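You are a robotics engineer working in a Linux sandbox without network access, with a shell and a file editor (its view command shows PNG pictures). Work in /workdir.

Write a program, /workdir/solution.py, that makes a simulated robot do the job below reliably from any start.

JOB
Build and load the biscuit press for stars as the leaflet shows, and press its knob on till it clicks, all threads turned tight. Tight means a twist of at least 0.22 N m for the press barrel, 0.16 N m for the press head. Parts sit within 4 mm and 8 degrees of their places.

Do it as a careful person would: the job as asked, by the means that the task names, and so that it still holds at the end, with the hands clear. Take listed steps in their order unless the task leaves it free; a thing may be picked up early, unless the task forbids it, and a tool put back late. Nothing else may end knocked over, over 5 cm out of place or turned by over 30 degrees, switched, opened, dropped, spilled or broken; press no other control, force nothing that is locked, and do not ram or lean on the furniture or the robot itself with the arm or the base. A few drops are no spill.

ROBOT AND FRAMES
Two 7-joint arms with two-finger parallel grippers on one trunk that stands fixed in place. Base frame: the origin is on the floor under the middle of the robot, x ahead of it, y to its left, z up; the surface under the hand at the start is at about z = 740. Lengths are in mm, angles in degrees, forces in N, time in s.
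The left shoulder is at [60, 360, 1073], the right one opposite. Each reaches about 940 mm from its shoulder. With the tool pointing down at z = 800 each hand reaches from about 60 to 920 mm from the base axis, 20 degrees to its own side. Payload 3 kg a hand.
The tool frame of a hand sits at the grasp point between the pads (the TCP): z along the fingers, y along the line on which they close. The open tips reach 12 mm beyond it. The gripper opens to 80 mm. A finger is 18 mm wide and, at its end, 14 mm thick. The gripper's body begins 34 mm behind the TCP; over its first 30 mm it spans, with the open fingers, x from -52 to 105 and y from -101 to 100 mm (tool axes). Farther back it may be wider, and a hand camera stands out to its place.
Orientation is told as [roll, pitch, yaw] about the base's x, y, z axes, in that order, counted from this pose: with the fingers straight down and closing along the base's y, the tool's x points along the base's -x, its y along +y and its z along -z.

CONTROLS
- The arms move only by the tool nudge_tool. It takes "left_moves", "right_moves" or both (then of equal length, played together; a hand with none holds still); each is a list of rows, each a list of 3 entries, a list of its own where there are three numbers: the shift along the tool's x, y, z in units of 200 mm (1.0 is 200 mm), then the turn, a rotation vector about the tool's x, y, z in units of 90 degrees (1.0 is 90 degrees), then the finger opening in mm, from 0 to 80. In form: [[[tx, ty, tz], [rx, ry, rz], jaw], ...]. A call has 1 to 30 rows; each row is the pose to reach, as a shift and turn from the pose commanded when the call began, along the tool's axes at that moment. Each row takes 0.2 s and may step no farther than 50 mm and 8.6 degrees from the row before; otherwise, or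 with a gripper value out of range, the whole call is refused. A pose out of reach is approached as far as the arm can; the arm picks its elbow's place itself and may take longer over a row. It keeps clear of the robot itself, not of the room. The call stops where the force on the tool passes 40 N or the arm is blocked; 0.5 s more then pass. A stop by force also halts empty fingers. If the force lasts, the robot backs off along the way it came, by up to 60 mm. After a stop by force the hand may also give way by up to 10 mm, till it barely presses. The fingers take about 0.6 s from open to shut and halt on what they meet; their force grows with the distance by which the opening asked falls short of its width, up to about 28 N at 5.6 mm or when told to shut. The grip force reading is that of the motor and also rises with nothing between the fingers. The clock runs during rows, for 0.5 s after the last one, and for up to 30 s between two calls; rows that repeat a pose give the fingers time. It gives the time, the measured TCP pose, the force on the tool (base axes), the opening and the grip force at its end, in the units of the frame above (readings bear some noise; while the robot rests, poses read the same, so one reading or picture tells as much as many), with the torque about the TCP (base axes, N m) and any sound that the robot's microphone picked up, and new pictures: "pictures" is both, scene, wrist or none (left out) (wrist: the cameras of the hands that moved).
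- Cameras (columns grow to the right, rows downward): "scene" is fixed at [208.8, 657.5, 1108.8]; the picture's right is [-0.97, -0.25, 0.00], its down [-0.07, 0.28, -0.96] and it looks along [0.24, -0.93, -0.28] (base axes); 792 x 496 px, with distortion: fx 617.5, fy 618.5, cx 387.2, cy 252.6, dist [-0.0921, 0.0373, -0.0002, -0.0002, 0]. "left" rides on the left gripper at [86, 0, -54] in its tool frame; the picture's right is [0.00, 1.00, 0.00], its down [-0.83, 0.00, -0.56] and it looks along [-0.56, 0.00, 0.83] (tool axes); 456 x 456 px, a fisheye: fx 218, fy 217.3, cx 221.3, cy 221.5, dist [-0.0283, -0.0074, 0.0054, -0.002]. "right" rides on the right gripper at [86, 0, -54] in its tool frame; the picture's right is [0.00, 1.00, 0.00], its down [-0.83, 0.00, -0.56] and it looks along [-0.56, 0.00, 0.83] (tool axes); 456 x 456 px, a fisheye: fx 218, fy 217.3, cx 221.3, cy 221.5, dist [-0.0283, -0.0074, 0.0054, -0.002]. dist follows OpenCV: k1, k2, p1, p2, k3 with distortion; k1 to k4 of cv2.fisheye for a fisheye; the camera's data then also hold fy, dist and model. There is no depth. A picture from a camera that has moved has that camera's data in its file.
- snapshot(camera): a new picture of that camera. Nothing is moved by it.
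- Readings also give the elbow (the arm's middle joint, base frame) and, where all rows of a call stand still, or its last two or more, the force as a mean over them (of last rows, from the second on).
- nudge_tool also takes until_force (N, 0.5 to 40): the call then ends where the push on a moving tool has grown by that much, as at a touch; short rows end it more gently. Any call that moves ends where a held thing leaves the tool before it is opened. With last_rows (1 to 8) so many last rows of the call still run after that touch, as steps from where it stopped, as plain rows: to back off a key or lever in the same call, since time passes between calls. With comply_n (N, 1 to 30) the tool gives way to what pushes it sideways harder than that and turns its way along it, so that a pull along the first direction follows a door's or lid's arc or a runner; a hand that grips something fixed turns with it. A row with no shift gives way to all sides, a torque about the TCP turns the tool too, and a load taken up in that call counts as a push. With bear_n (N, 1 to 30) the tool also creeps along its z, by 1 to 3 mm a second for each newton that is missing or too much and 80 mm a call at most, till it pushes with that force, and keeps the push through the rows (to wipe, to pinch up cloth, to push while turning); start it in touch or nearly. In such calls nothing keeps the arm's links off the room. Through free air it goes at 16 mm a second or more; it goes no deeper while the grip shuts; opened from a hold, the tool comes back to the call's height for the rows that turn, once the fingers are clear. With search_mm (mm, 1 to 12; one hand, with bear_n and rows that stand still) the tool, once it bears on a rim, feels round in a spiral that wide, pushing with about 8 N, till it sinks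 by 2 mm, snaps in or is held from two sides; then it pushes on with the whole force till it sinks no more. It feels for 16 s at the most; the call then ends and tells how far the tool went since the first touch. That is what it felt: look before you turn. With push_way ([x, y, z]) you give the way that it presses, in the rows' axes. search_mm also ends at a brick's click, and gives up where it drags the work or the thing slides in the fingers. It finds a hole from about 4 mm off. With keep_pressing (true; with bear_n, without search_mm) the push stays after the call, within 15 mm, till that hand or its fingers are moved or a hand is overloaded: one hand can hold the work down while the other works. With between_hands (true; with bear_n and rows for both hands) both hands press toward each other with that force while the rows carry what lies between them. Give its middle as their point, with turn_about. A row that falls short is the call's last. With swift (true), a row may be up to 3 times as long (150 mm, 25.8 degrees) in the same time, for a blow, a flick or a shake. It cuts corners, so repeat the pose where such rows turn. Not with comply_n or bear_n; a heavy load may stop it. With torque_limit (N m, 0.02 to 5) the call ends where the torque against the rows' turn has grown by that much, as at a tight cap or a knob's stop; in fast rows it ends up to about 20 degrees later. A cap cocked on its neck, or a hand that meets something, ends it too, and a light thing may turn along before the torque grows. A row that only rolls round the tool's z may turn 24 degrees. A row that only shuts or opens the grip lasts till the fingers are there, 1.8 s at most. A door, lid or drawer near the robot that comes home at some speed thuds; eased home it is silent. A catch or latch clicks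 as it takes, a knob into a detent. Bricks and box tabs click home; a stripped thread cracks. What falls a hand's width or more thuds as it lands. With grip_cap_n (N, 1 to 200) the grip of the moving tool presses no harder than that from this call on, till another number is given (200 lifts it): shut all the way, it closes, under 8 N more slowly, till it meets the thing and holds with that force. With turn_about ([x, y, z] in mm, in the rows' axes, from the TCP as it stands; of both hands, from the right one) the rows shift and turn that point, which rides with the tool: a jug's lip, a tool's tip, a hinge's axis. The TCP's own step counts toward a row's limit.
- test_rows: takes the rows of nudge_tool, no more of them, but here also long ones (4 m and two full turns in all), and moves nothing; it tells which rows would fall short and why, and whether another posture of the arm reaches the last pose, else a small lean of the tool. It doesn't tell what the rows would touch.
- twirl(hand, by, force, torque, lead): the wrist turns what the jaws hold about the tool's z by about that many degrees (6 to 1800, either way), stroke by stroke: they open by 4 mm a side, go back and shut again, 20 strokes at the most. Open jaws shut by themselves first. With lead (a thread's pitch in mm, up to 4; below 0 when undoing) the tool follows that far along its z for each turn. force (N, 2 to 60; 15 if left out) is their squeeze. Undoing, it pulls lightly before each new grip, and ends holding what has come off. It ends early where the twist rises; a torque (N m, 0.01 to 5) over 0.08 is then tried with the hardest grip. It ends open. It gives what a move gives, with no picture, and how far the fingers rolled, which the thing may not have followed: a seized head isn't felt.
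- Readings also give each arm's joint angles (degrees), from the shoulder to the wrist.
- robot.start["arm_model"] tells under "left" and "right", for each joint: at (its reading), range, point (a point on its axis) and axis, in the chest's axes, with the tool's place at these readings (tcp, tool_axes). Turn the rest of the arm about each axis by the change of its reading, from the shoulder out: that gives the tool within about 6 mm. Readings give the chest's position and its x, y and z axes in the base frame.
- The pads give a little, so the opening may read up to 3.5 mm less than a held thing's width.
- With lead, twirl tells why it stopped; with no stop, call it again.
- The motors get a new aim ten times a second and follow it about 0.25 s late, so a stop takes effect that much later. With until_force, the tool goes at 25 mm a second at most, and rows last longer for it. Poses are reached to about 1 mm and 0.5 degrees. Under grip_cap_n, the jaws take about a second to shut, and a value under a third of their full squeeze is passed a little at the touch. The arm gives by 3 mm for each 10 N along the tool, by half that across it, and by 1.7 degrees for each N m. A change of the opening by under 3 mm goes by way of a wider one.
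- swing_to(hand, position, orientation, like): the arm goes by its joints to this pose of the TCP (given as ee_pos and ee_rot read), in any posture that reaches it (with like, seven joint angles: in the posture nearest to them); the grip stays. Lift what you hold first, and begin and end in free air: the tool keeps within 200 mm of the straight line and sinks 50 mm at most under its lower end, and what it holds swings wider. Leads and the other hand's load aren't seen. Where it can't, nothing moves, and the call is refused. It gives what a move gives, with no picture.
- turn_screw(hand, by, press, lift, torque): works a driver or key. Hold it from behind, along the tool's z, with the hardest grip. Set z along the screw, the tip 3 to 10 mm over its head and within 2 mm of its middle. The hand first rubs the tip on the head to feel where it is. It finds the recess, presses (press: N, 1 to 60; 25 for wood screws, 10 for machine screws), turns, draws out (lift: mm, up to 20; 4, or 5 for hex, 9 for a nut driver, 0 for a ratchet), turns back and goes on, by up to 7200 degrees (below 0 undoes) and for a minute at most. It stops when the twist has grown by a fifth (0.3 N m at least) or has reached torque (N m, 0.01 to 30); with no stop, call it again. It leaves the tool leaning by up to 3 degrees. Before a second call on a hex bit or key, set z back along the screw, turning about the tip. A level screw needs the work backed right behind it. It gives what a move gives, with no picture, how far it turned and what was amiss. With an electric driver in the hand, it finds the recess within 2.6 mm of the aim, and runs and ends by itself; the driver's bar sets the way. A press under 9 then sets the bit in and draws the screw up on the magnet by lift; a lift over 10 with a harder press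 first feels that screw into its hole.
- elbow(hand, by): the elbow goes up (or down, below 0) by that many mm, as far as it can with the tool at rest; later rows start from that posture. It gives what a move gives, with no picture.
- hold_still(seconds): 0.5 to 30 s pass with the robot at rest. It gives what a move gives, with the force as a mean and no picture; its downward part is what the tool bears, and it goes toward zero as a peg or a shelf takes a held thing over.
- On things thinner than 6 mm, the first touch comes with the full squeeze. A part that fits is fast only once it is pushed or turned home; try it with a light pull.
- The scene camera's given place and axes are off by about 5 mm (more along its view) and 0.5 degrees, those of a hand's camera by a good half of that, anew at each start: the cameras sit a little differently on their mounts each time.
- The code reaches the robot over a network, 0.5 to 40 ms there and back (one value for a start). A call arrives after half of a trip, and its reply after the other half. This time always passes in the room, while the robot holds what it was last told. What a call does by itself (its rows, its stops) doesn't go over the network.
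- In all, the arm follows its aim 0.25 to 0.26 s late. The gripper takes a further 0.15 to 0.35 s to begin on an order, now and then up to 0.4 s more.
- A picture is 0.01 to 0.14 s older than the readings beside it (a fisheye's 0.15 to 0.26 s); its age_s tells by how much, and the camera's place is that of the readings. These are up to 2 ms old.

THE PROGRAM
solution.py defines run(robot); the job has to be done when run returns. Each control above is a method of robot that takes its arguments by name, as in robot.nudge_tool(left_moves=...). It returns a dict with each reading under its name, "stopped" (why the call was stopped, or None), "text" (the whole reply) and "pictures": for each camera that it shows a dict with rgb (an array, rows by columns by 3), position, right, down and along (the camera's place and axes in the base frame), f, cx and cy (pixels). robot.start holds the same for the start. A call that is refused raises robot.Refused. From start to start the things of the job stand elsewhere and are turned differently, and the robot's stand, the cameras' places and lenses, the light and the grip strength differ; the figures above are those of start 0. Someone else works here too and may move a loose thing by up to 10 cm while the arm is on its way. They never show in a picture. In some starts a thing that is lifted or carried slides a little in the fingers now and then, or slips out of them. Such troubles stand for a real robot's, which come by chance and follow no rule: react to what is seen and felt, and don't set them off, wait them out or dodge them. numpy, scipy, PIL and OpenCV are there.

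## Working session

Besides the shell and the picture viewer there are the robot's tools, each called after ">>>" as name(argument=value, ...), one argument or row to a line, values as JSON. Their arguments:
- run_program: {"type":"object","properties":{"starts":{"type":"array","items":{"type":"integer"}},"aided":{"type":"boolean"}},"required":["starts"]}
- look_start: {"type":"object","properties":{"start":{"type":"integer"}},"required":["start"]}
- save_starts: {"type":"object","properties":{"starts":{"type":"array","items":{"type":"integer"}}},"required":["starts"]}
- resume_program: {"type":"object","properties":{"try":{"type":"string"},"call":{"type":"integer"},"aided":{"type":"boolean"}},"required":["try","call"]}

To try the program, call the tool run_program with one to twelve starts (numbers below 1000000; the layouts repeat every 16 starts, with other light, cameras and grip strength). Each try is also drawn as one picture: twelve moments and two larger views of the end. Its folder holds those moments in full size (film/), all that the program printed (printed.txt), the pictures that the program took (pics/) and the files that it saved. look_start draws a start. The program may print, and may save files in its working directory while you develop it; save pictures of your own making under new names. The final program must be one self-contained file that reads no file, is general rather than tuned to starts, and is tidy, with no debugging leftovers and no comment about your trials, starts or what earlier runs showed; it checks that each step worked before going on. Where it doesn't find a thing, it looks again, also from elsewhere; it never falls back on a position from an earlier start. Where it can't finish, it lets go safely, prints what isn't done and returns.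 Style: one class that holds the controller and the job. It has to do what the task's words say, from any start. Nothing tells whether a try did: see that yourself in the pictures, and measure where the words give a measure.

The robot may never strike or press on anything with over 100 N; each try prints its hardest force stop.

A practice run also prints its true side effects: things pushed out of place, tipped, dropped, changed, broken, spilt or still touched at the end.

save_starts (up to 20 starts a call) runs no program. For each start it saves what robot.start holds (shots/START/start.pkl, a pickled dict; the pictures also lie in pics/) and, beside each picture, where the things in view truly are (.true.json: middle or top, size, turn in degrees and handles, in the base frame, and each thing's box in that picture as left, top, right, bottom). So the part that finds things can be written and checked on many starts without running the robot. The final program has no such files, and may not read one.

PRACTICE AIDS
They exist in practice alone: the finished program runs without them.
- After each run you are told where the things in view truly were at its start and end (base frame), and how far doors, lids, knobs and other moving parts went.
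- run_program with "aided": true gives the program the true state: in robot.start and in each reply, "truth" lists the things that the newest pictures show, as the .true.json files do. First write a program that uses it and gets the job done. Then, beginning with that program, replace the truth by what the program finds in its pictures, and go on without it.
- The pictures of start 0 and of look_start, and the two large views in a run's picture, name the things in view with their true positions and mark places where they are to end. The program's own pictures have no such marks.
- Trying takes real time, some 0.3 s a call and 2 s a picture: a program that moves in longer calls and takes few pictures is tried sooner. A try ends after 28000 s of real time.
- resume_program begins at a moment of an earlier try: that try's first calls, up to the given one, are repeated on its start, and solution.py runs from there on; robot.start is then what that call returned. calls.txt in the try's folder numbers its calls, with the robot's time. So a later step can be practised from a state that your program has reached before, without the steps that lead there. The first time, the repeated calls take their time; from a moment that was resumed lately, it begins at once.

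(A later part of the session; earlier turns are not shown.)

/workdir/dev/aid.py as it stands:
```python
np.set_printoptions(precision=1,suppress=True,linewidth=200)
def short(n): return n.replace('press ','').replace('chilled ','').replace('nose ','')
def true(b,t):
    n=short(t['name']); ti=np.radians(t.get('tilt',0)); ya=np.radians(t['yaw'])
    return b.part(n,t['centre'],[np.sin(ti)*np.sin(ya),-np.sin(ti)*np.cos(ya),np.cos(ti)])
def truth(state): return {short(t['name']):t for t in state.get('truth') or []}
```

```bash
cd /workdir; ls; wc -l src/*; cat dev/mk.sh; cat dev/d1.py
```

```text
__pycache__
dev
pics
runs
shots
solution.py
src
start0
tmp
   75 src/00_head.py
   13 src/05_init.py
   78 src/10_geo.py
  172 src/20_vis.py
  126 src/22_find.py
  226 src/30_arm.py
  134 src/40_look.py
  223 src/50_grip.py
  136 src/60_screw.py
  185 src/70_job.py
    4 src/90_run.py
 1372 total
#!/bin/bash
# usage: mk.sh [dev scripts]  -> solution.py
cd /workdir
if [ -n "$1" ]; then cat src/[0-8]*.py > solution.py; printf '\n\n' >> solution.py; cat dev/aid.py >> solution.py; for f in "$@"; do cat dev/$f >> solution.py; done; else cat src/*.py | grep -v '# dev$' > solution.py; fi
python3 -m py_compile solution.py
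import sys,pickle,functools,traceback
CAP=1500
class Spy:
    """logs; in aided runs compares with the truth"""
    def __init__(s,robot):
        s.robot=robot; s.n=0; s.T={}; s.start=robot.start; s.Refused=robot.Refused; s.prev=None; s.keys=0
    def __getattr__(s,name):
        f=getattr(s.robot,name)
        def call(**kw):
            r=f(**kw); s.n+=1; s.T.update(truth(r)); s.last=r
            for l in r['text'].split('\n'):
                if 'heard' in l or 'left the' in l or 'slip' in l: print('   !!',s.n,l[:150])
            if name=='nudge_tool':
                for h in HANDS:
                    if h+'_moves' in kw and s.prev:
                        p,R=BiscuitPress.pose(Record(reading=lambda hh,w:np.array(s.prev[hh+'_'+w],float)),h); row=kw[h+'_moves'][-1]
                        q,Q=BiscuitPress.pose(Record(reading=lambda hh,w:np.array(r[hh+'_'+w],float)),h)
                        e=np.linalg.norm(p+R@np.array(row[0])*200-q); a=np.degrees(Rotation.from_matrix(Q.T@R@BiscuitPress.turn(np.array(row[1])*90)).magnitude())
                        if (e>8 or a>4 or r['stopped']) and not kw.keys()&{'until_force','torque_limit'}: print('   !!',s.n,'short',h,'%.0f %.0f'%(e,a),q,r[h+'_ee_rot'],r[h+'_joint angles'],str(r['stopped'])[:120])
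            if 'heard' in r['text'] and not s.keys: s.keys=1; print([k for k in r if not k.startswith(('left','right'))])
            s.prev=r
            if r['time']>CAP: raise SystemError('dev time cap')
            return r
        return call
def err(b,p,T):
    n={'body':'ring'}.get(p.name,p.name)
    if n not in T: return '?'
    t=true(b,T[n]); c=b.along(p,12) if p.name=='body' else p.centre
    return '%s t%.0f/%.0f'%(c-t.centre,b.angle(p.axis,UP),T[n].get('tilt',0))
def instrument(robot):
    r=Spy(robot); b=BiscuitPress(r); b.D=D=[]; depth=[0]; tag=['']
    def wrap(name,after=None,before=None):
        f=getattr(b,name)
        def g(*a,**k):
            if before: print('%4d %5.0f'%(r.n,b.state['time']),name,before(*a,**k))
            old=tag[0]; tag[0]=old+'/'+name
            try: out=f(*a,**k)
            except (KeyError,IndexError): traceback.print_exc(file=sys.stdout); raise
            finally: tag[0]=old
            if after: print('%4d %5.0f'%(r.n,b.state['time']),' ',name,after(out,*a,**k))
            return out
        setattr(b,name,g)
    look=b.look
    def spy(h):
        v=look(h); s=b.state
        D.append(dict(tag=tag[0],n=r.n,hand=h,pic=s['pictures'][h],pos=s[h+'_ee_pos'],rot=s[h+'_ee_rot'],width=s[h+'_width'],truth=s.get('truth'),held=b.held[h] and vars(b.held[h]).copy(),mount=dict(b.mount),parts={n:vars(p).copy() for n,p in b.parts.items()})); return v
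    b.look=spy
    H=lambda o:'none' if o.cost==np.inf else '%s c%.0f az%.0f slant%.0f w%.0f'%(o.hand,o.cost,o.azimuth,np.degrees(np.arctan2(o.load.axis[0],-o.load.axis[2])),o.width)
    def inhand(h):
        if not b.held[h]: return ''
        p,R=b.pose(h); return 'load '+err(b,b.moved(b.held[h],p,R),r.T)
    wrap('add',before=lambda n,*a:n.upper())
    wrap('locate',lambda o,*a:'%s %s m%.2f %s'%(o[0].name,o[0].centre,o[0].match,err(b,o[0],r.T)))
    wrap('plan_pick',lambda o,*a:H(o))
    wrap('grasp',lambda o,h,*a:'%s w%.1f'%(H(h) if hasattr(h,'cost') else '',b.reading(h.hand,'width')))
    wrap('check_load',lambda o,h:inhand(h))
    wrap('hover',lambda o,h:'%s press %s'%(H(o),err(b,b.parts[b.base],r.T)))
    wrap('lower',lambda o,h,p,*a:'foot %.1f aim err %s F%s M%s'%(o-740,b.moved(b.held[h],*b.pose(h)).centre[:2]-p.centre[:2],b.reading(h,'contact_force'),np.round(b.reading(h,'moment')*100)))
    wrap('inspect',lambda o,n,*a:'%s %s press %s truth %s'%(n,o,err(b,b.parts[b.base],r.T),n in r.T and (r.T[n]['centre'],r.T[n]['tilt'])))
    wrap('stroke',lambda o,p,s,e,*a,**k:'%.0f->%.0f went %.0f z%.1f F%s Mz %.2f %.2f'%(s,e,o,b.pose('right')[0][2],b.reading('right','contact_force'),b.reading('right','moment')[2],b.reading('left','moment')[2]))
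    wrap('tighten',lambda o,*a:'turned %.0f'%o)
    wrap('workplace',lambda o:o.centre)
    for n in ('take_stock','screw_barrel','screw_head','set_down','rearrange','survey','press_home'): wrap(n,before=lambda *a,**k:'')
    return b
def guarded(b,job):
    out=sys.stdout; sys.stdout=log=open('log.txt','w'); end='DONE'
    try: job()
    except Exception: end=' | '.join(l.strip() for l in traceback.format_exc().split('\n') if l.startswith(('  File','Look','Runt')) and ', in g' not in l or 'Error' in l).replace('File "solution.py", ','')
    finally:
        print(end); log.close(); sys.stdout=out; pickle.dump(b.D,open('data.pkl','wb'))
        print(end[-300:]); print(''.join(l[:130].rstrip()+'\n' for l in open('log.txt') if l.startswith(('Trying','Giving','Not done')))[:700])
def run(robot):
    b=instrument(robot)
    guarded(b,b.work)
```

```bash
cd /workdir; cat src/00_head.py src/05_init.py src/10_geo.py src/20_vis.py
```

```text
"""Build and load the biscuit press for stars, as its leaflet shows.

Lengths are in mm, angles in degrees, forces in N and twists in N m. Every
part is a stack of round pieces, found by matching its outline in the pictures
of the hand cameras. A solid is (centre, frame, size, rounding), with size
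(radius, half length) for a cylinder and three half edges for a box.
"""
from functools import partial
from itertools import product
from types import SimpleNamespace as Record

import cv2
import numpy as np
from scipy import ndimage
from scipy.spatial.transform import Rotation

UP = np.array([0.0, 0.0, 1.0])
TOOL_DOWN = np.diag([-1.0, 1.0, -1.0])
HANDS = {'left': 1, 'right': -1}
TABLE, BOARD, DISC_RACK = 740.0, 750.0, 758.0
OPEN, SHUT = 80.0, 0.0
PARKED = {'left': np.array([400.0, 520.0, 1060.0]), 'right': np.array([350.0, -370.0, 1060.0])}

# log(red / green) and log(green / blue), counted from those of the table's wood
HUES = {'wood': (0, 0), 'teal': (-.42, -.42), 'green': (-.47, .14), 'pink': (.21, -.42), 'red': (.8, -.22),
        'rose': (.5, -.29), 'yellow': (.03, .7), 'blue': (-.64, -.76), 'purple': (.1, -.92),
        'pale': (-.19, -.32)}

# pieces: (radius, bottom, top, rounding); rims: (radius, height, the end it is seen from);
# tilts: how the part can come to rest; grips: (height over the foot, depth beyond the TCP), the best first;
# slant: the best angle between the fingers and the part's axis
DISC = dict(pieces=[(24.5, 0, 6, 2)], rims=[], tilts=[0], grips=[(4.5, 10.5)], slant=0)
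DOUGH = dict(pieces=[(20.5, 0, 40, 3.6)], rims=[], tilts=[0, 90], grips=[(31, 5)], slant=0)
SHAPES = {
    'star disc': Record(hues=['yellow'], **DISC),
    'cross disc': Record(hues=['blue'], **DISC),
    'bar disc': Record(hues=['purple'], **DISC),
    'green dough': Record(hues=['green'], **DOUGH),
    'pink dough': Record(hues=['pink'], **DOUGH),
    'head': Record(hues=['red', 'rose'], pieces=[(29, 0, 18, 1), (11, 18, 26, 1)],
                   rims=[(6.7, 26, 1), (25.5, 0, -1)], tilts=[0, 90, 156, 180],
                   grips=[(13.3, 4.4), (9, 4)], slant=45),
    'knob': Record(hues=['dark'], pieces=[(12, 0, 16, .5), (18, 16, 26, 1.5), (13, 24, 30, 3)], rims=[],
                   tilts=[0, 70, 125, 180], grips=[(21, 4), (21, 8)], slant=0),
    'barrel': Record(hues=['pale'], pieces=[(25, 0, 110, .5)], rims=[],
                     tilts=[0, 90], grips=[(97, 2), (75, 5), (50, 5)], slant=0),
    'piston': Record(hues=['pale'], pieces=[(21, 0, 12, .5), (6, 12, 85, .5), (4, 85, 97, .5)], rims=[(21, 12, 1)],
                     tilts=[0, 100], grips=[(74, 2), (55, 7)], slant=0),
    'ring': Record(hues=['pale'], pieces=[(29, 0, 24, .5)], rims=[(29, 24, 1)],
                   tilts=[0], grips=[(17, 3)], slant=0),
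    'body': Record(hues=['pale', 'green', 'pink', 'yellow'], pieces=[(29, 0, 24, .5), (25, 24, 124, .5)],
                   rims=[(29, 24, 1), (25, 124, 1)], tilts=[0, 90], grips=[(111, 2), (85, 5)], slant=0),
}

# The leaflet's order. Heights of a part's foot over the press's: where it is above all that it could meet,
# below which it has surely entered, where it comes to rest, and where it ends when screwed or pressed home.
SEATS = {
    'star disc': Record(inner=True, mouth=24, entered=23.2, rest=8, home=8),
    'barrel': Record(inner=False, mouth=24, entered=22, rest=20, home=14),
    'green dough': Record(inner=True, mouth=124, entered=112, rest=14, home=14),
    'pink dough': Record(inner=True, mouth=124, entered=112, rest=54, home=54),
    'piston': Record(inner=True, mouth=124, entered=100, rest=94, home=94),
    'head': Record(inner=False, mouth=191, entered=121, rest=118, home=112),
    'knob': Record(inner=False, mouth=191, entered=186, rest=179, home=179),
}
PITCH = 3.0
TWISTS = {'barrel': 0.36, 'head': 0.30}
LEAFLET = Record(width=420, length=328, lean=36)
CELL = 4.0
GRID = np.stack(np.meshgrid(np.arange(240, 1300, CELL), np.arange(-900, 760, CELL), indexing='ij'), -1)


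class BiscuitPress:
    """The controller of both arms, and the job."""

    def __init__(self, robot):
        self.robot, self.state = robot, robot.start
        self.jaws = dict.fromkeys(HANDS, OPEN)
        self.held = dict.fromkeys(HANDS)  # each hand's load, in tool axes
        self.mount = {hand: np.zeros(6) for hand in HANDS}
        self.awkward = {hand: [] for hand in HANDS}  # poses that an arm failed to get to
        self.wood, self.last_view = {}, {}
        self.parts, self.lost = {}, {}
        self.base, self.troubles = 'ring', 0
        self.table, self.boards, self.leaflet = None, [], []
        self.room = [self.box([-2000, -2000, 0], [2000, 2000, TABLE])]
        self.body_points = self.surface_points(self.body_solids(), 12)

    # ------------------------------------------------------------ geometry

    @staticmethod
    def unit(v):
        return v / np.maximum(np.linalg.norm(v, axis=-1, keepdims=True), 1e-9)

    @staticmethod
    def turn(degrees):
        """The rotation matrix of a rotation vector."""
        return Rotation.from_rotvec(degrees, degrees=True).as_matrix()

    @staticmethod
    def angle(a, b):
        return np.degrees(np.arctan2(np.linalg.norm(np.cross(a, b), axis=-1), np.sum(a * b, -1)))

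    def swing(self, a, b):
        """The shortest rotation vector that takes direction a to b."""
        return self.unit(np.cross(a, b) + 1e-7 * np.cross(a, [1, 2, 0])) * self.angle(a, b)

    def level(self, azimuth):
        return self.turn(azimuth * UP)[:, 0]

    def aim(self, azimuth, tilt):
        """Tool axes with the fingers tilted towards an azimuth; the camera is on top if tilt > 0."""
        return self.turn((azimuth + 180) * UP) @ self.turn([0, tilt, 0]) @ TOOL_DOWN

    @staticmethod
    def length(name):
        return SHAPES[name].pieces[-1][2]

    def part(self, name, centre, axis=UP):
        return Record(name=name, centre=np.array(centre, float), axis=self.unit(np.array(axis, float)))

    def standing(self, name, place, foot):
        return self.part(name, [place[0], place[1], foot + self.length(name) / 2])

    def moved(self, part, position, axes):
        """A part given in a frame, told in that frame's parent."""
        return self.part(part.name, position + axes @ part.centre, axes @ part.axis)

    def relative(self, part, position, axes):
        return self.moved(part, -axes.T @ position, axes.T)

    def along(self, part, height):
        """The point on a part's axis at a height over its foot."""
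        return part.centre + part.axis * (height - self.length(part.name) / 2)

    def lowest(self, part):
        slant = np.hypot(*part.axis[:2])
        return min(self.along(part, end)[2] - (radius - edge) * slant - edge
                   for radius, bottom, top, edge in SHAPES[part.name].pieces for end in (bottom + edge, top - edge))

    def solids(self, part):
        frame = self.turn(self.swing(UP, part.axis))
        return [(self.along(part, (bottom + top) / 2), frame, np.array([radius, (top - bottom) / 2]), edge)
                for radius, bottom, top, edge in SHAPES[part.name].pieces]

    @staticmethod
    def box(low, high, frame=np.eye(3), origin=0.0):
        low, high = np.array(low, float), np.array(high, float)
        return origin + frame @ (low + high) / 2, frame, np.abs(high - low) / 2, 0.0

    @staticmethod
    def placed(solids, position, axes):
        return [(position + axes @ centre, axes @ frame, size, edge) for centre, frame, size, edge in solids]

    @staticmethod
    def distance(solids, points):
        """The signed distance of each point from the nearest solid."""
        nearest = np.full(points.shape[:-1], 1e4)
        for centre, frame, size, edge in solids:
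            q = np.abs((points - centre) @ frame)
            if len(size) == 2:
                q = np.stack([np.hypot(q[..., 0], q[..., 1]), q[..., 2]], -1)
            q = q - size + edge
            nearest = np.minimum(nearest, np.linalg.norm(np.maximum(q, 0), axis=-1) + np.minimum(q.max(-1), 0) - edge)
        return nearest

    # ------------------------------------------------------------ pictures

    def read_picture(self, hand, picture, position, axes, width):
        """A view: the picture, its camera, each pixel's share of each hue and the pixels free of the hand."""
        rgb = cv2.GaussianBlur(picture['rgb'].astype(np.float32), (0, 0), 0.6)
        log = np.log(rgb + 4)
        hue, light = np.dstack([log[..., 0] - log[..., 1], log[..., 1] - log[..., 2]]), log.mean(2)
        view = Record(hand=hand, picture=picture, rgb=rgb, position=position, axes=axes)
        self.place_camera(view)
        view.free = self.free_pixels(view, width)
        if hand not in self.wood:
            seen = hue[(view.free > 0) & (hue[..., 0] > 0.05) & (light > 3.3)]
            self.wood[hand] = np.array([np.median(seen[:, 0]), np.percentile(seen[:, 1], 75)])
            for _ in range(5):
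                self.wood[hand] = np.median(seen[np.linalg.norm(seen - self.wood[hand], axis=1) < 0.08], 0)
        far = ((hue[:, :, None] - self.wood[hand] - np.array(list(HUES.values()))) ** 2).sum(-1).astype(np.float32)
        share = np.exp((far.min(-1, keepdims=True) - far) / 0.025)
        view.hues = dict(zip(HUES, np.moveaxis(share / share.sum(-1, keepdims=True), -1, 0)))
        ground = (far[..., :2].min(-1) < 0.008) & (view.free > 0)
        usual = np.median(light[ground if ground.sum() > 300 else view.free > 0])
        dark = np.clip((usual - light - 0.4) / 0.25, 0, 1)
        view.hues['dark'] = view.hues['pale'] * dark
        view.hues['pale'] = view.hues['pale'] * (1 - dark)
        view.hues['ground'] = ground.astype(np.float32)
        return view

    def place_camera(self, view):
        """Correct the given camera pose by what is known of the camera's seat on its mount."""
        given = np.array([view.picture[key] for key in ('right', 'down', 'along')], float).T
        view.eye = np.array(view.picture['position'], float) + given @ self.mount[view.hand][:3]
        view.frame = given @ self.turn(self.mount[view.hand][3:])

    @staticmethod
    def project(view, points):
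        q, lens = (points - view.eye) @ view.frame, view.picture
        radius = np.maximum(np.hypot(q[..., 0], q[..., 1]), 1e-9)
        off = np.minimum(np.arctan2(radius, q[..., 2]), 1.5)
        scale = off * np.polyval([*lens['dist'][::-1], 1], off * off) / radius
        return np.stack([lens['f'] * q[..., 0] * scale + lens['cx'], lens['fy'] * q[..., 1] * scale + lens['cy']], -1)

    @staticmethod
    def sample(image, pixels):
        grid = pixels.reshape(len(pixels), -1, 2).astype(np.float32)
        return cv2.remap(image, grid, None, cv2.INTER_LINEAR).reshape(pixels.shape[:-1] + image.shape[2:])

    def mask(self, view, solids):
        """1 where a picture is clear of some solids, else 0."""
        hidden = np.zeros(view.rgb.shape[:2], np.uint8)
        for solid in solids:
            pixels = self.project(view, self.surface_points([solid], 30))
            cv2.fillConvexPoly(hidden, cv2.convexHull(pixels.round().astype(np.int32)), 1)
        return 1 - cv2.dilate(hidden, np.ones((7, 7))).astype(np.float32)

    def free_pixels(self, view, width):
        free = self.mask(view, self.placed(self.finger_solids(width), view.position, view.axes))
        rows, columns = np.indices(free.shape)
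        palm = self.project(view, view.position + np.linspace([19, -130, -33], [19, 130, -33], 27) @ view.axes.T)
        inside = np.hypot(columns - view.picture['cx'], rows - view.picture['cy']) < len(free) / 2 - 12
        return free * inside * (rows < np.interp(columns, *palm.T) - 4)

    def finger_solids(self, width):
        return [self.box([-thick, side * (width / 2 + inner), back], [thick, side * (width / 2 + outer), front])
                for side in (-1, 1)
                for thick, inner, outer, back, front in ((9, 0, 14, -10, 12), (10, 2, 21, -20, -8),
                                                         (11, 6, 28, -36, -18))]

    def outline(self, part, eye, spacing):
        """Points on the edges that a part shows to a camera, their outward normals, and which are on its contour."""
        shape, foot = SHAPES[part.name], self.along(part, 0)
        near = self.unit(np.cross(np.cross(part.axis, eye - foot) + 1e-6, part.axis))
        frame = np.array([near, np.cross(part.axis, near), part.axis])
        eye = frame @ (eye - foot)
        marks = []  # azimuth, radius, height, the end it is on, rounding, piece
        for index, (radius, bottom, top, edge) in enumerate(shape.pieces):
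            radius, bottom, top = radius - edge, bottom + edge, top - edge
            graze = np.arccos(radius / max(eye[0], radius))
            round_ = np.linspace(-np.pi, np.pi, int(6.3 * radius / spacing) + 4, endpoint=False)
            for height, end in ((bottom, -1), (top, 1)):
                shown = (np.abs(round_) > graze) == (end * (eye[2] - height) > 0)
                marks += [(azimuth, radius, height, end, edge, index) for azimuth in round_[shown]]
            count = int((top - bottom) * eye[0] / np.linalg.norm(eye) / spacing) if graze else 0
            marks += [(way * graze, radius, height, 0, edge, index)
                      for way in (-1, 1) for height in np.linspace(bottom, top, count + 2)[1:-1]]
        for radius, height, end in shape.rims:
            if end * (eye[2] - height) >= 0:
                round_ = np.linspace(-np.pi, np.pi, int(6.3 * radius / spacing) + 4, endpoint=False)
                marks += [(azimuth, radius, height, 1e-3, 0, -1) for azimuth in round_]
        azimuth, radius, height, end, edge, piece = np.array(marks).T
        out = np.stack([np.cos(azimuth), np.sin(azimuth), 0 * azimuth], 1)
        points = radius[:, None] * out + height[:, None] * UP
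        ray = self.unit(points - eye)
        normals = self.unit(np.cross(np.where(end[:, None] == 0, UP, np.cross(UP, out)), ray))
        normals *= np.sign(np.sum(normals * (out + end[:, None] * UP), 1, keepdims=True))
        points += edge[:, None] * normals
        shown = np.ones(len(points), bool)
        for index, (radius, bottom, top, edge) in enumerate(shape.pieces if len(shape.pieces) > 1 else ()):
            levels = np.linspace(bottom + edge / 2, top - edge / 2, int(top - bottom) // 3 + 2)
            slope = ray[:, :2] / np.copysign(np.maximum(np.abs(ray[:, 2:]), 0.1), ray[:, 2:])
            passing = points[:, None, :2] + slope[:, None] * (levels - points[:, 2:])[..., None]
            shown &= (piece == index) | (piece < 0) | (np.linalg.norm(passing, axis=-1).min(1) > radius + 0.5)
        return foot + points[shown] @ frame, normals[shown] @ frame, piece[shown] >= 0

    def evidence(self, view, name):
        """How much each pixel looks like the part."""
        if name not in view.hues:
            view.hues[name] = sum(view.hues[hue] for hue in SHAPES[name].hues)
        return view.hues[name]

    def edges(self, part, view, reach):
        """Outline points and normals, the shift in mm to the picture's edge within reach pixels, and a weight."""
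        points, normals, contour = self.outline(part, view.eye, 2.0)
        pixel = np.linalg.norm(points - view.eye, axis=1) / view.picture['f']
        steps = np.arange(-reach - 3, reach + 3.1, 0.5)
        pixels = self.project(view, points[:, None] + normals[:, None] * (pixel[:, None] * steps)[..., None])
        rgb, like = self.sample(view.rgb, pixels), self.sample(self.evidence(view, part.name), pixels)
        own = self.unit((rgb * like[..., None] ** 2).sum((0, 1)))
        change = (rgb[:, 2:] - rgb[:, :-2])[:, 4:-4] / np.sqrt(rgb.mean((1, 2)) + 10)[:, None, None]
        slope = np.linalg.norm(change - 0.85 * (change @ own)[..., None] * own, axis=-1)
        contrast = np.clip(like[:, :-10] + like[:, 2:-8] - like[:, 8:-2] - like[:, 10:], 0, 2) / 2
        liking = np.sqrt(slope) * (0.2 + contrast) * np.exp(-0.5 * (steps[5:-5] / reach) ** 2)
        peak = (slope[:, 1:-1] >= slope[:, :-2]) & (slope[:, 1:-1] > slope[:, 2:])
        best, rows = (liking[:, 1:-1] * peak).argmax(1) + 1, np.arange(len(points))
        before, top, after = (slope[rows, best + k] for k in (-1, 0, 1))
        shift = steps[5:-5][best] + 0.25 * np.clip((after - before) / np.maximum(2 * top - before - after, 1e-6), -1, 1)
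        seen = self.sample(view.free, pixels[:, len(steps) // 2]) > 0.99
        weight = peak.any(1) * np.clip(top / 0.5, 0, 1) * np.where(contour, 0.2 + 0.8 * contrast[rows, best], 1)
        return Record(points=points[seen], normals=normals[seen], shift=(shift * pixel)[seen],
                      pixel=pixel[seen], weight=weight[seen])

    def fit(self, parts, views, play, lean, frame=np.eye(3), reaches=(6, 4, 3, 2, 2), mounts=False):
        """Move parts (and, if asked, the camera mounts) till their outlines lie on the pictures' edges.

        play and lean tell how far they may shift along the frame's axes and tilt about them.
        """
        first = [self.part(part.name, part.centre, part.axis) for part in parts]
        parts = [self.part(part.name, part.centre, part.axis) for part in parts]
        size = 6 * len(parts) + 12
        stiff = np.r_[np.tile(np.r_[np.ones(3) * play, np.ones(3) * lean], len(parts)), np.tile([3] * 3 + [0.4] * 3, 2)] ** -2.0
        for reach in reaches:
            rows, shifts, weights = [], [], []
            for (index, part), view in product(enumerate(parts), views):
                edge = self.edges(part, view, reach)
                row, at = np.zeros((len(edge.shift), size)), size - 9 - 3 * HANDS[view.hand]
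                row[:, 6 * index:6 * index + 3] = edge.normals @ frame
                row[:, 6 * index + 3:6 * index + 6] = np.radians(np.cross(edge.points - part.centre, edge.normals)) @ frame
                if mounts:
                    row[:, at:at + 3] = -edge.normals @ view.frame
                    row[:, at + 3:at + 6] = -np.radians(np.cross(edge.points - view.eye, edge.normals)) @ view.frame
                rows.append(row / edge.pixel[:, None])
                shifts.append(edge.shift / edge.pixel)
                weights.append(edge.weight)
            owner = np.repeat(np.repeat(np.arange(len(parts)), len(views)), [len(row) for row in rows])
            rows, shifts, weights = np.concatenate(rows), np.concatenate(shifts), np.concatenate(weights)
            gone = np.concatenate([np.r_[(new.centre - old.centre) @ frame, self.swing(old.axis, new.axis) @ frame]
                                   for old, new in zip(first, parts)] + [self.mount[hand] for hand in HANDS])
            step = np.zeros(size)
            for scale in (reach / 2, reach / 3, reach / 4):
                trust = weights / (1 + ((shifts - rows @ step) / scale) ** 2) ** 2
                step = np.linalg.solve((rows.T * trust) @ rows + np.diag(stiff), (rows.T * trust) @ shifts - stiff * gone)
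            for index, part in enumerate(parts):
                part.centre = part.centre + frame @ step[6 * index:6 * index + 3]
                part.axis = self.turn(frame @ step[6 * index + 3:6 * index + 6]) @ part.axis
                mine = owner == index
                part.support = np.sum((weights * np.exp(-((shifts - rows @ step) / 0.8) ** 2))[mine])
                part.match = part.support / (mine.sum() + 10)
            if mounts:
                for hand, change in zip(HANDS, step[-12:].reshape(2, 6)):
                    self.mount[hand] = self.mount[hand] + change
                for view in views:
                    self.place_camera(view)
        return parts
```

```bash
cd /workdir; cat src/22_find.py
```

```text
    # ------------------------------------------------------------ finding things

    def chart(self, views, images, height, grid=GRID):
        """The mean of some images over a level plane, near views counting most."""
        points = np.dstack([grid, np.full(grid.shape[:2], height)])
        total = weights = 1e-3
        for view, image in zip(views, images):
            pixels = self.project(view, points)
            weight = self.sample(view.free, pixels) * (300 / np.linalg.norm(points - view.eye, axis=-1)) ** 2
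            total, weights = total + weight * self.sample(image, pixels), weights + weight
        return (total - 1e-3) / weights

    def map_room(self, views):
        """Find the table with the walls along it, the boards and the leaflet."""
        def patches(hue, height):
            mask = ndimage.binary_opening(self.chart(views, [view.hues[hue] for view in views], height) > 0.6, np.ones((3, 3)))
            labels, count = ndimage.label(mask)
            return sorted((GRID[labels == k + 1] for k in range(count)), key=len, reverse=True)

        table = np.concatenate([patch for patch in patches('ground', TABLE) if len(patch) * CELL ** 2 > 2e4])
        self.table = low, high = np.percentile(table, [0.05, 99.95], axis=0)
        walls = [self.box([-2000, -2000, 0], [2000, low[1], 3000]), self.box([high[0], -2000, 0], [3000, 2000, 3000])]
        self.boards = []
        for patch in patches('teal', BOARD):
            if len(patch) * CELL ** 2 > 1e4:
                centre, size, yaw = cv2.minAreaRect(patch.astype(np.float32))
                half = np.array(size) / 2 + CELL
                self.boards.append(self.box([*-half, TABLE], [*half, BOARD], self.turn(yaw * UP), [*centre, 0]))

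        paper = self.chart(views, [view.hues['pale'] + view.hues['dark'] for view in views], TABLE)
        cells = np.stack(np.meshgrid(*[np.arange(-70, 71) * CELL] * 2, [0], indexing='ij'), -1)[:, :, 0]
        found = []
        for yaw in range(-30, 31, 2):
            deep, wide = np.abs(cells @ self.turn(yaw * UP) - [15, 0, 0]).T[:2].swapaxes(1, 2)
            inside = (deep < 15) & (wide < LEAFLET.width / 2)
            around = ~inside & (np.abs((cells @ self.turn(yaw * UP))[..., 0]) < 30) & (wide < LEAFLET.width / 2 + 30)
            score = cv2.filter2D(paper, -1, inside / inside.sum() - around / around.sum())
            score[((GRID < low) | (GRID > high - [100, 0])).any(-1)] = 0
            found.append((score.max(), yaw, GRID.reshape(-1, 2)[score.argmax()]))
        score, yaw, foot = max(found, key=lambda entry: entry[0])
        if score > 0.4:
            frame, foot, side = self.turn(yaw * UP), np.array([*foot, TABLE]), LEAFLET.width / 2 + 5
            self.leaflet = [self.box([-2, -side, 0], [12, side, LEAFLET.length], frame @ self.turn([0, LEAFLET.lean, 0]), foot),
                            self.box([0, -side, 0], [220, side, 3], frame, foot)]
        self.room[1:] = walls + self.boards + self.leaflet

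    def together(self, name):
        """The names of a part and, if it is the press's foot, of all that is on or in it."""
        if name != self.base or name not in self.parts:
            return [name]
        return [part.name for part in self.parts.values() if np.linalg.norm((part.centre - self.parts[name].centre)[:2]) < 20]

    def rivals(self, name):
        """The solids of all the other parts."""
        own = self.together(name)
        return [solid for part in self.parts.values() if part.name not in own for solid in self.solids(part)]

    def seeds(self, name, views, near):
        """Places on the table where the pictures show a spot of the part's colour."""
        wanted = ((GRID > self.table[0] + [10, 40]) & (GRID < self.table[1] - 40)).all(-1)
        if near is not None:
            wanted &= np.linalg.norm(GRID - near[:2], axis=-1) < 160
        if not wanted.any():
            return []
        window = ndimage.find_objects(ndimage.binary_dilation(wanted, iterations=12).astype(int))[0]
        grid, radius = GRID[window], max(piece[0] for piece in SHAPES[name].pieces)
        points = np.dstack([grid, np.full(grid.shape[:2], TABLE + 15)])
        chart = self.chart(views, [self.evidence(view, name) * self.mask(view, self.leaflet) for view in views], TABLE + 18, grid)
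        unwanted = ~wanted[window] | (self.distance(self.leaflet, points) < 20) | (self.distance(self.rivals(name), points) < 5)
        chart[unwanted] = 0
        disc = cv2.getStructuringElement(cv2.MORPH_ELLIPSE, (2 * int(radius / CELL) + 1,) * 2)
        chart = cv2.filter2D(chart, -1, disc / disc.sum()) - 0.7 * cv2.blur(chart, (25, 25))
        peaks = (chart == ndimage.maximum_filter(chart, 13)) & (chart > 0.04) & ~unwanted
        return grid[peaks][np.argsort(-chart[peaks])][:6]

    def resting(self, name, place):
        """The ways in which a part can rest on the table at a place."""
        for tilt in SHAPES[name].tilts:
            for azimuth in range(0, 180 if self.two_ended(name) else 360, 15 if self.length(name) > 50 else 45):
                part = self.part(name, [*place, 0], self.turn(tilt * self.level(azimuth)) @ UP)
                yield self.part(name, [*place, TABLE - self.lowest(part)], part.axis)
                if tilt % 180 == 0:
                    break

    @staticmethod
    def two_ended(name):
        return len(SHAPES[name].pieces) == 1 and name != 'ring'

    def slide(self, part, views, offsets):
        """The offset at which the part's colour ends best at its outline, and how well."""
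        total, count = 0, 10
        for view in views:
            points, normals, _ = self.outline(part, view.eye, 5.0)
            points = np.concatenate([points - 2.5 * normals, points + 3.5 * normals])
            pixels = self.project(view, points)
            slopes = np.stack([self.project(view, points + axis) - pixels for axis in np.eye(3)], 1)
            pixels = pixels + (offsets @ slopes.swapaxes(0, 1).reshape(3, -1)).reshape(len(offsets), -1, 2)
            inner, outer = np.split(self.sample(self.evidence(view, part.name), pixels), 2, 1)
            free = np.minimum(*np.split(self.sample(view.free, pixels), 2, 1))
            total, count = total + ((inner - outer) * free).sum(1), count + free.sum(1)
        best = np.argmax(total / count)
        return (total / count)[best], self.part(part.name, part.centre + offsets[best], part.axis)

    def nearest_views(self, views, point, count):
        seeing = [view for view in views if self.sample(view.free, self.project(view, point[None]))[0] > 0.5]
        return sorted(seeing, key=lambda view: np.linalg.norm(view.eye - point))[:count]

    def search(self, name, views, near=None):
        """The best match for a loose part in some views, or None if none is good."""
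        span = np.arange(-1, 1.01, 0.1) * max(20, self.length(name) / 2.6)
        grounds = np.array([TABLE, BOARD, DISC_RACK][:2 + ('disc' in name)])
        offsets, guesses = np.array(list(product(span, span, grounds - TABLE))), []
        for place in self.seeds(name, views, near):
            seeing = self.nearest_views(views, np.array([*place, TABLE + 20]), 4)
            if len(seeing) > 1:
                guesses += [self.slide(part, seeing, offsets) + (seeing,) for part in self.resting(name, place)]
        found = []
        for _, guess, seeing in sorted(guesses, key=lambda entry: -entry[0]):
            if len(found) < 6 and all(np.linalg.norm(guess.centre - old.centre) > 12 or self.angle(guess.axis, old.axis) > 40
                                      for old, _ in found) and self.distance(self.rivals(name) + self.leaflet, guess.centre) > 8:
                found.append((guess, self.fit([guess], seeing, (10, 10, 5), 10, reaches=(4, 3, 2, 2))[0]))
        for _, part in found:
            gap = self.distance(self.room, self.surface_points(self.solids(part), 5)).min()
            part.match *= 0.5 + 0.5 * np.exp(-(gap / 8) ** 2) if gap < 0 or 'disc' not in name else 1
        return max((part for _, part in found if part.match > 0.24), key=lambda part: part.match, default=None)
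```

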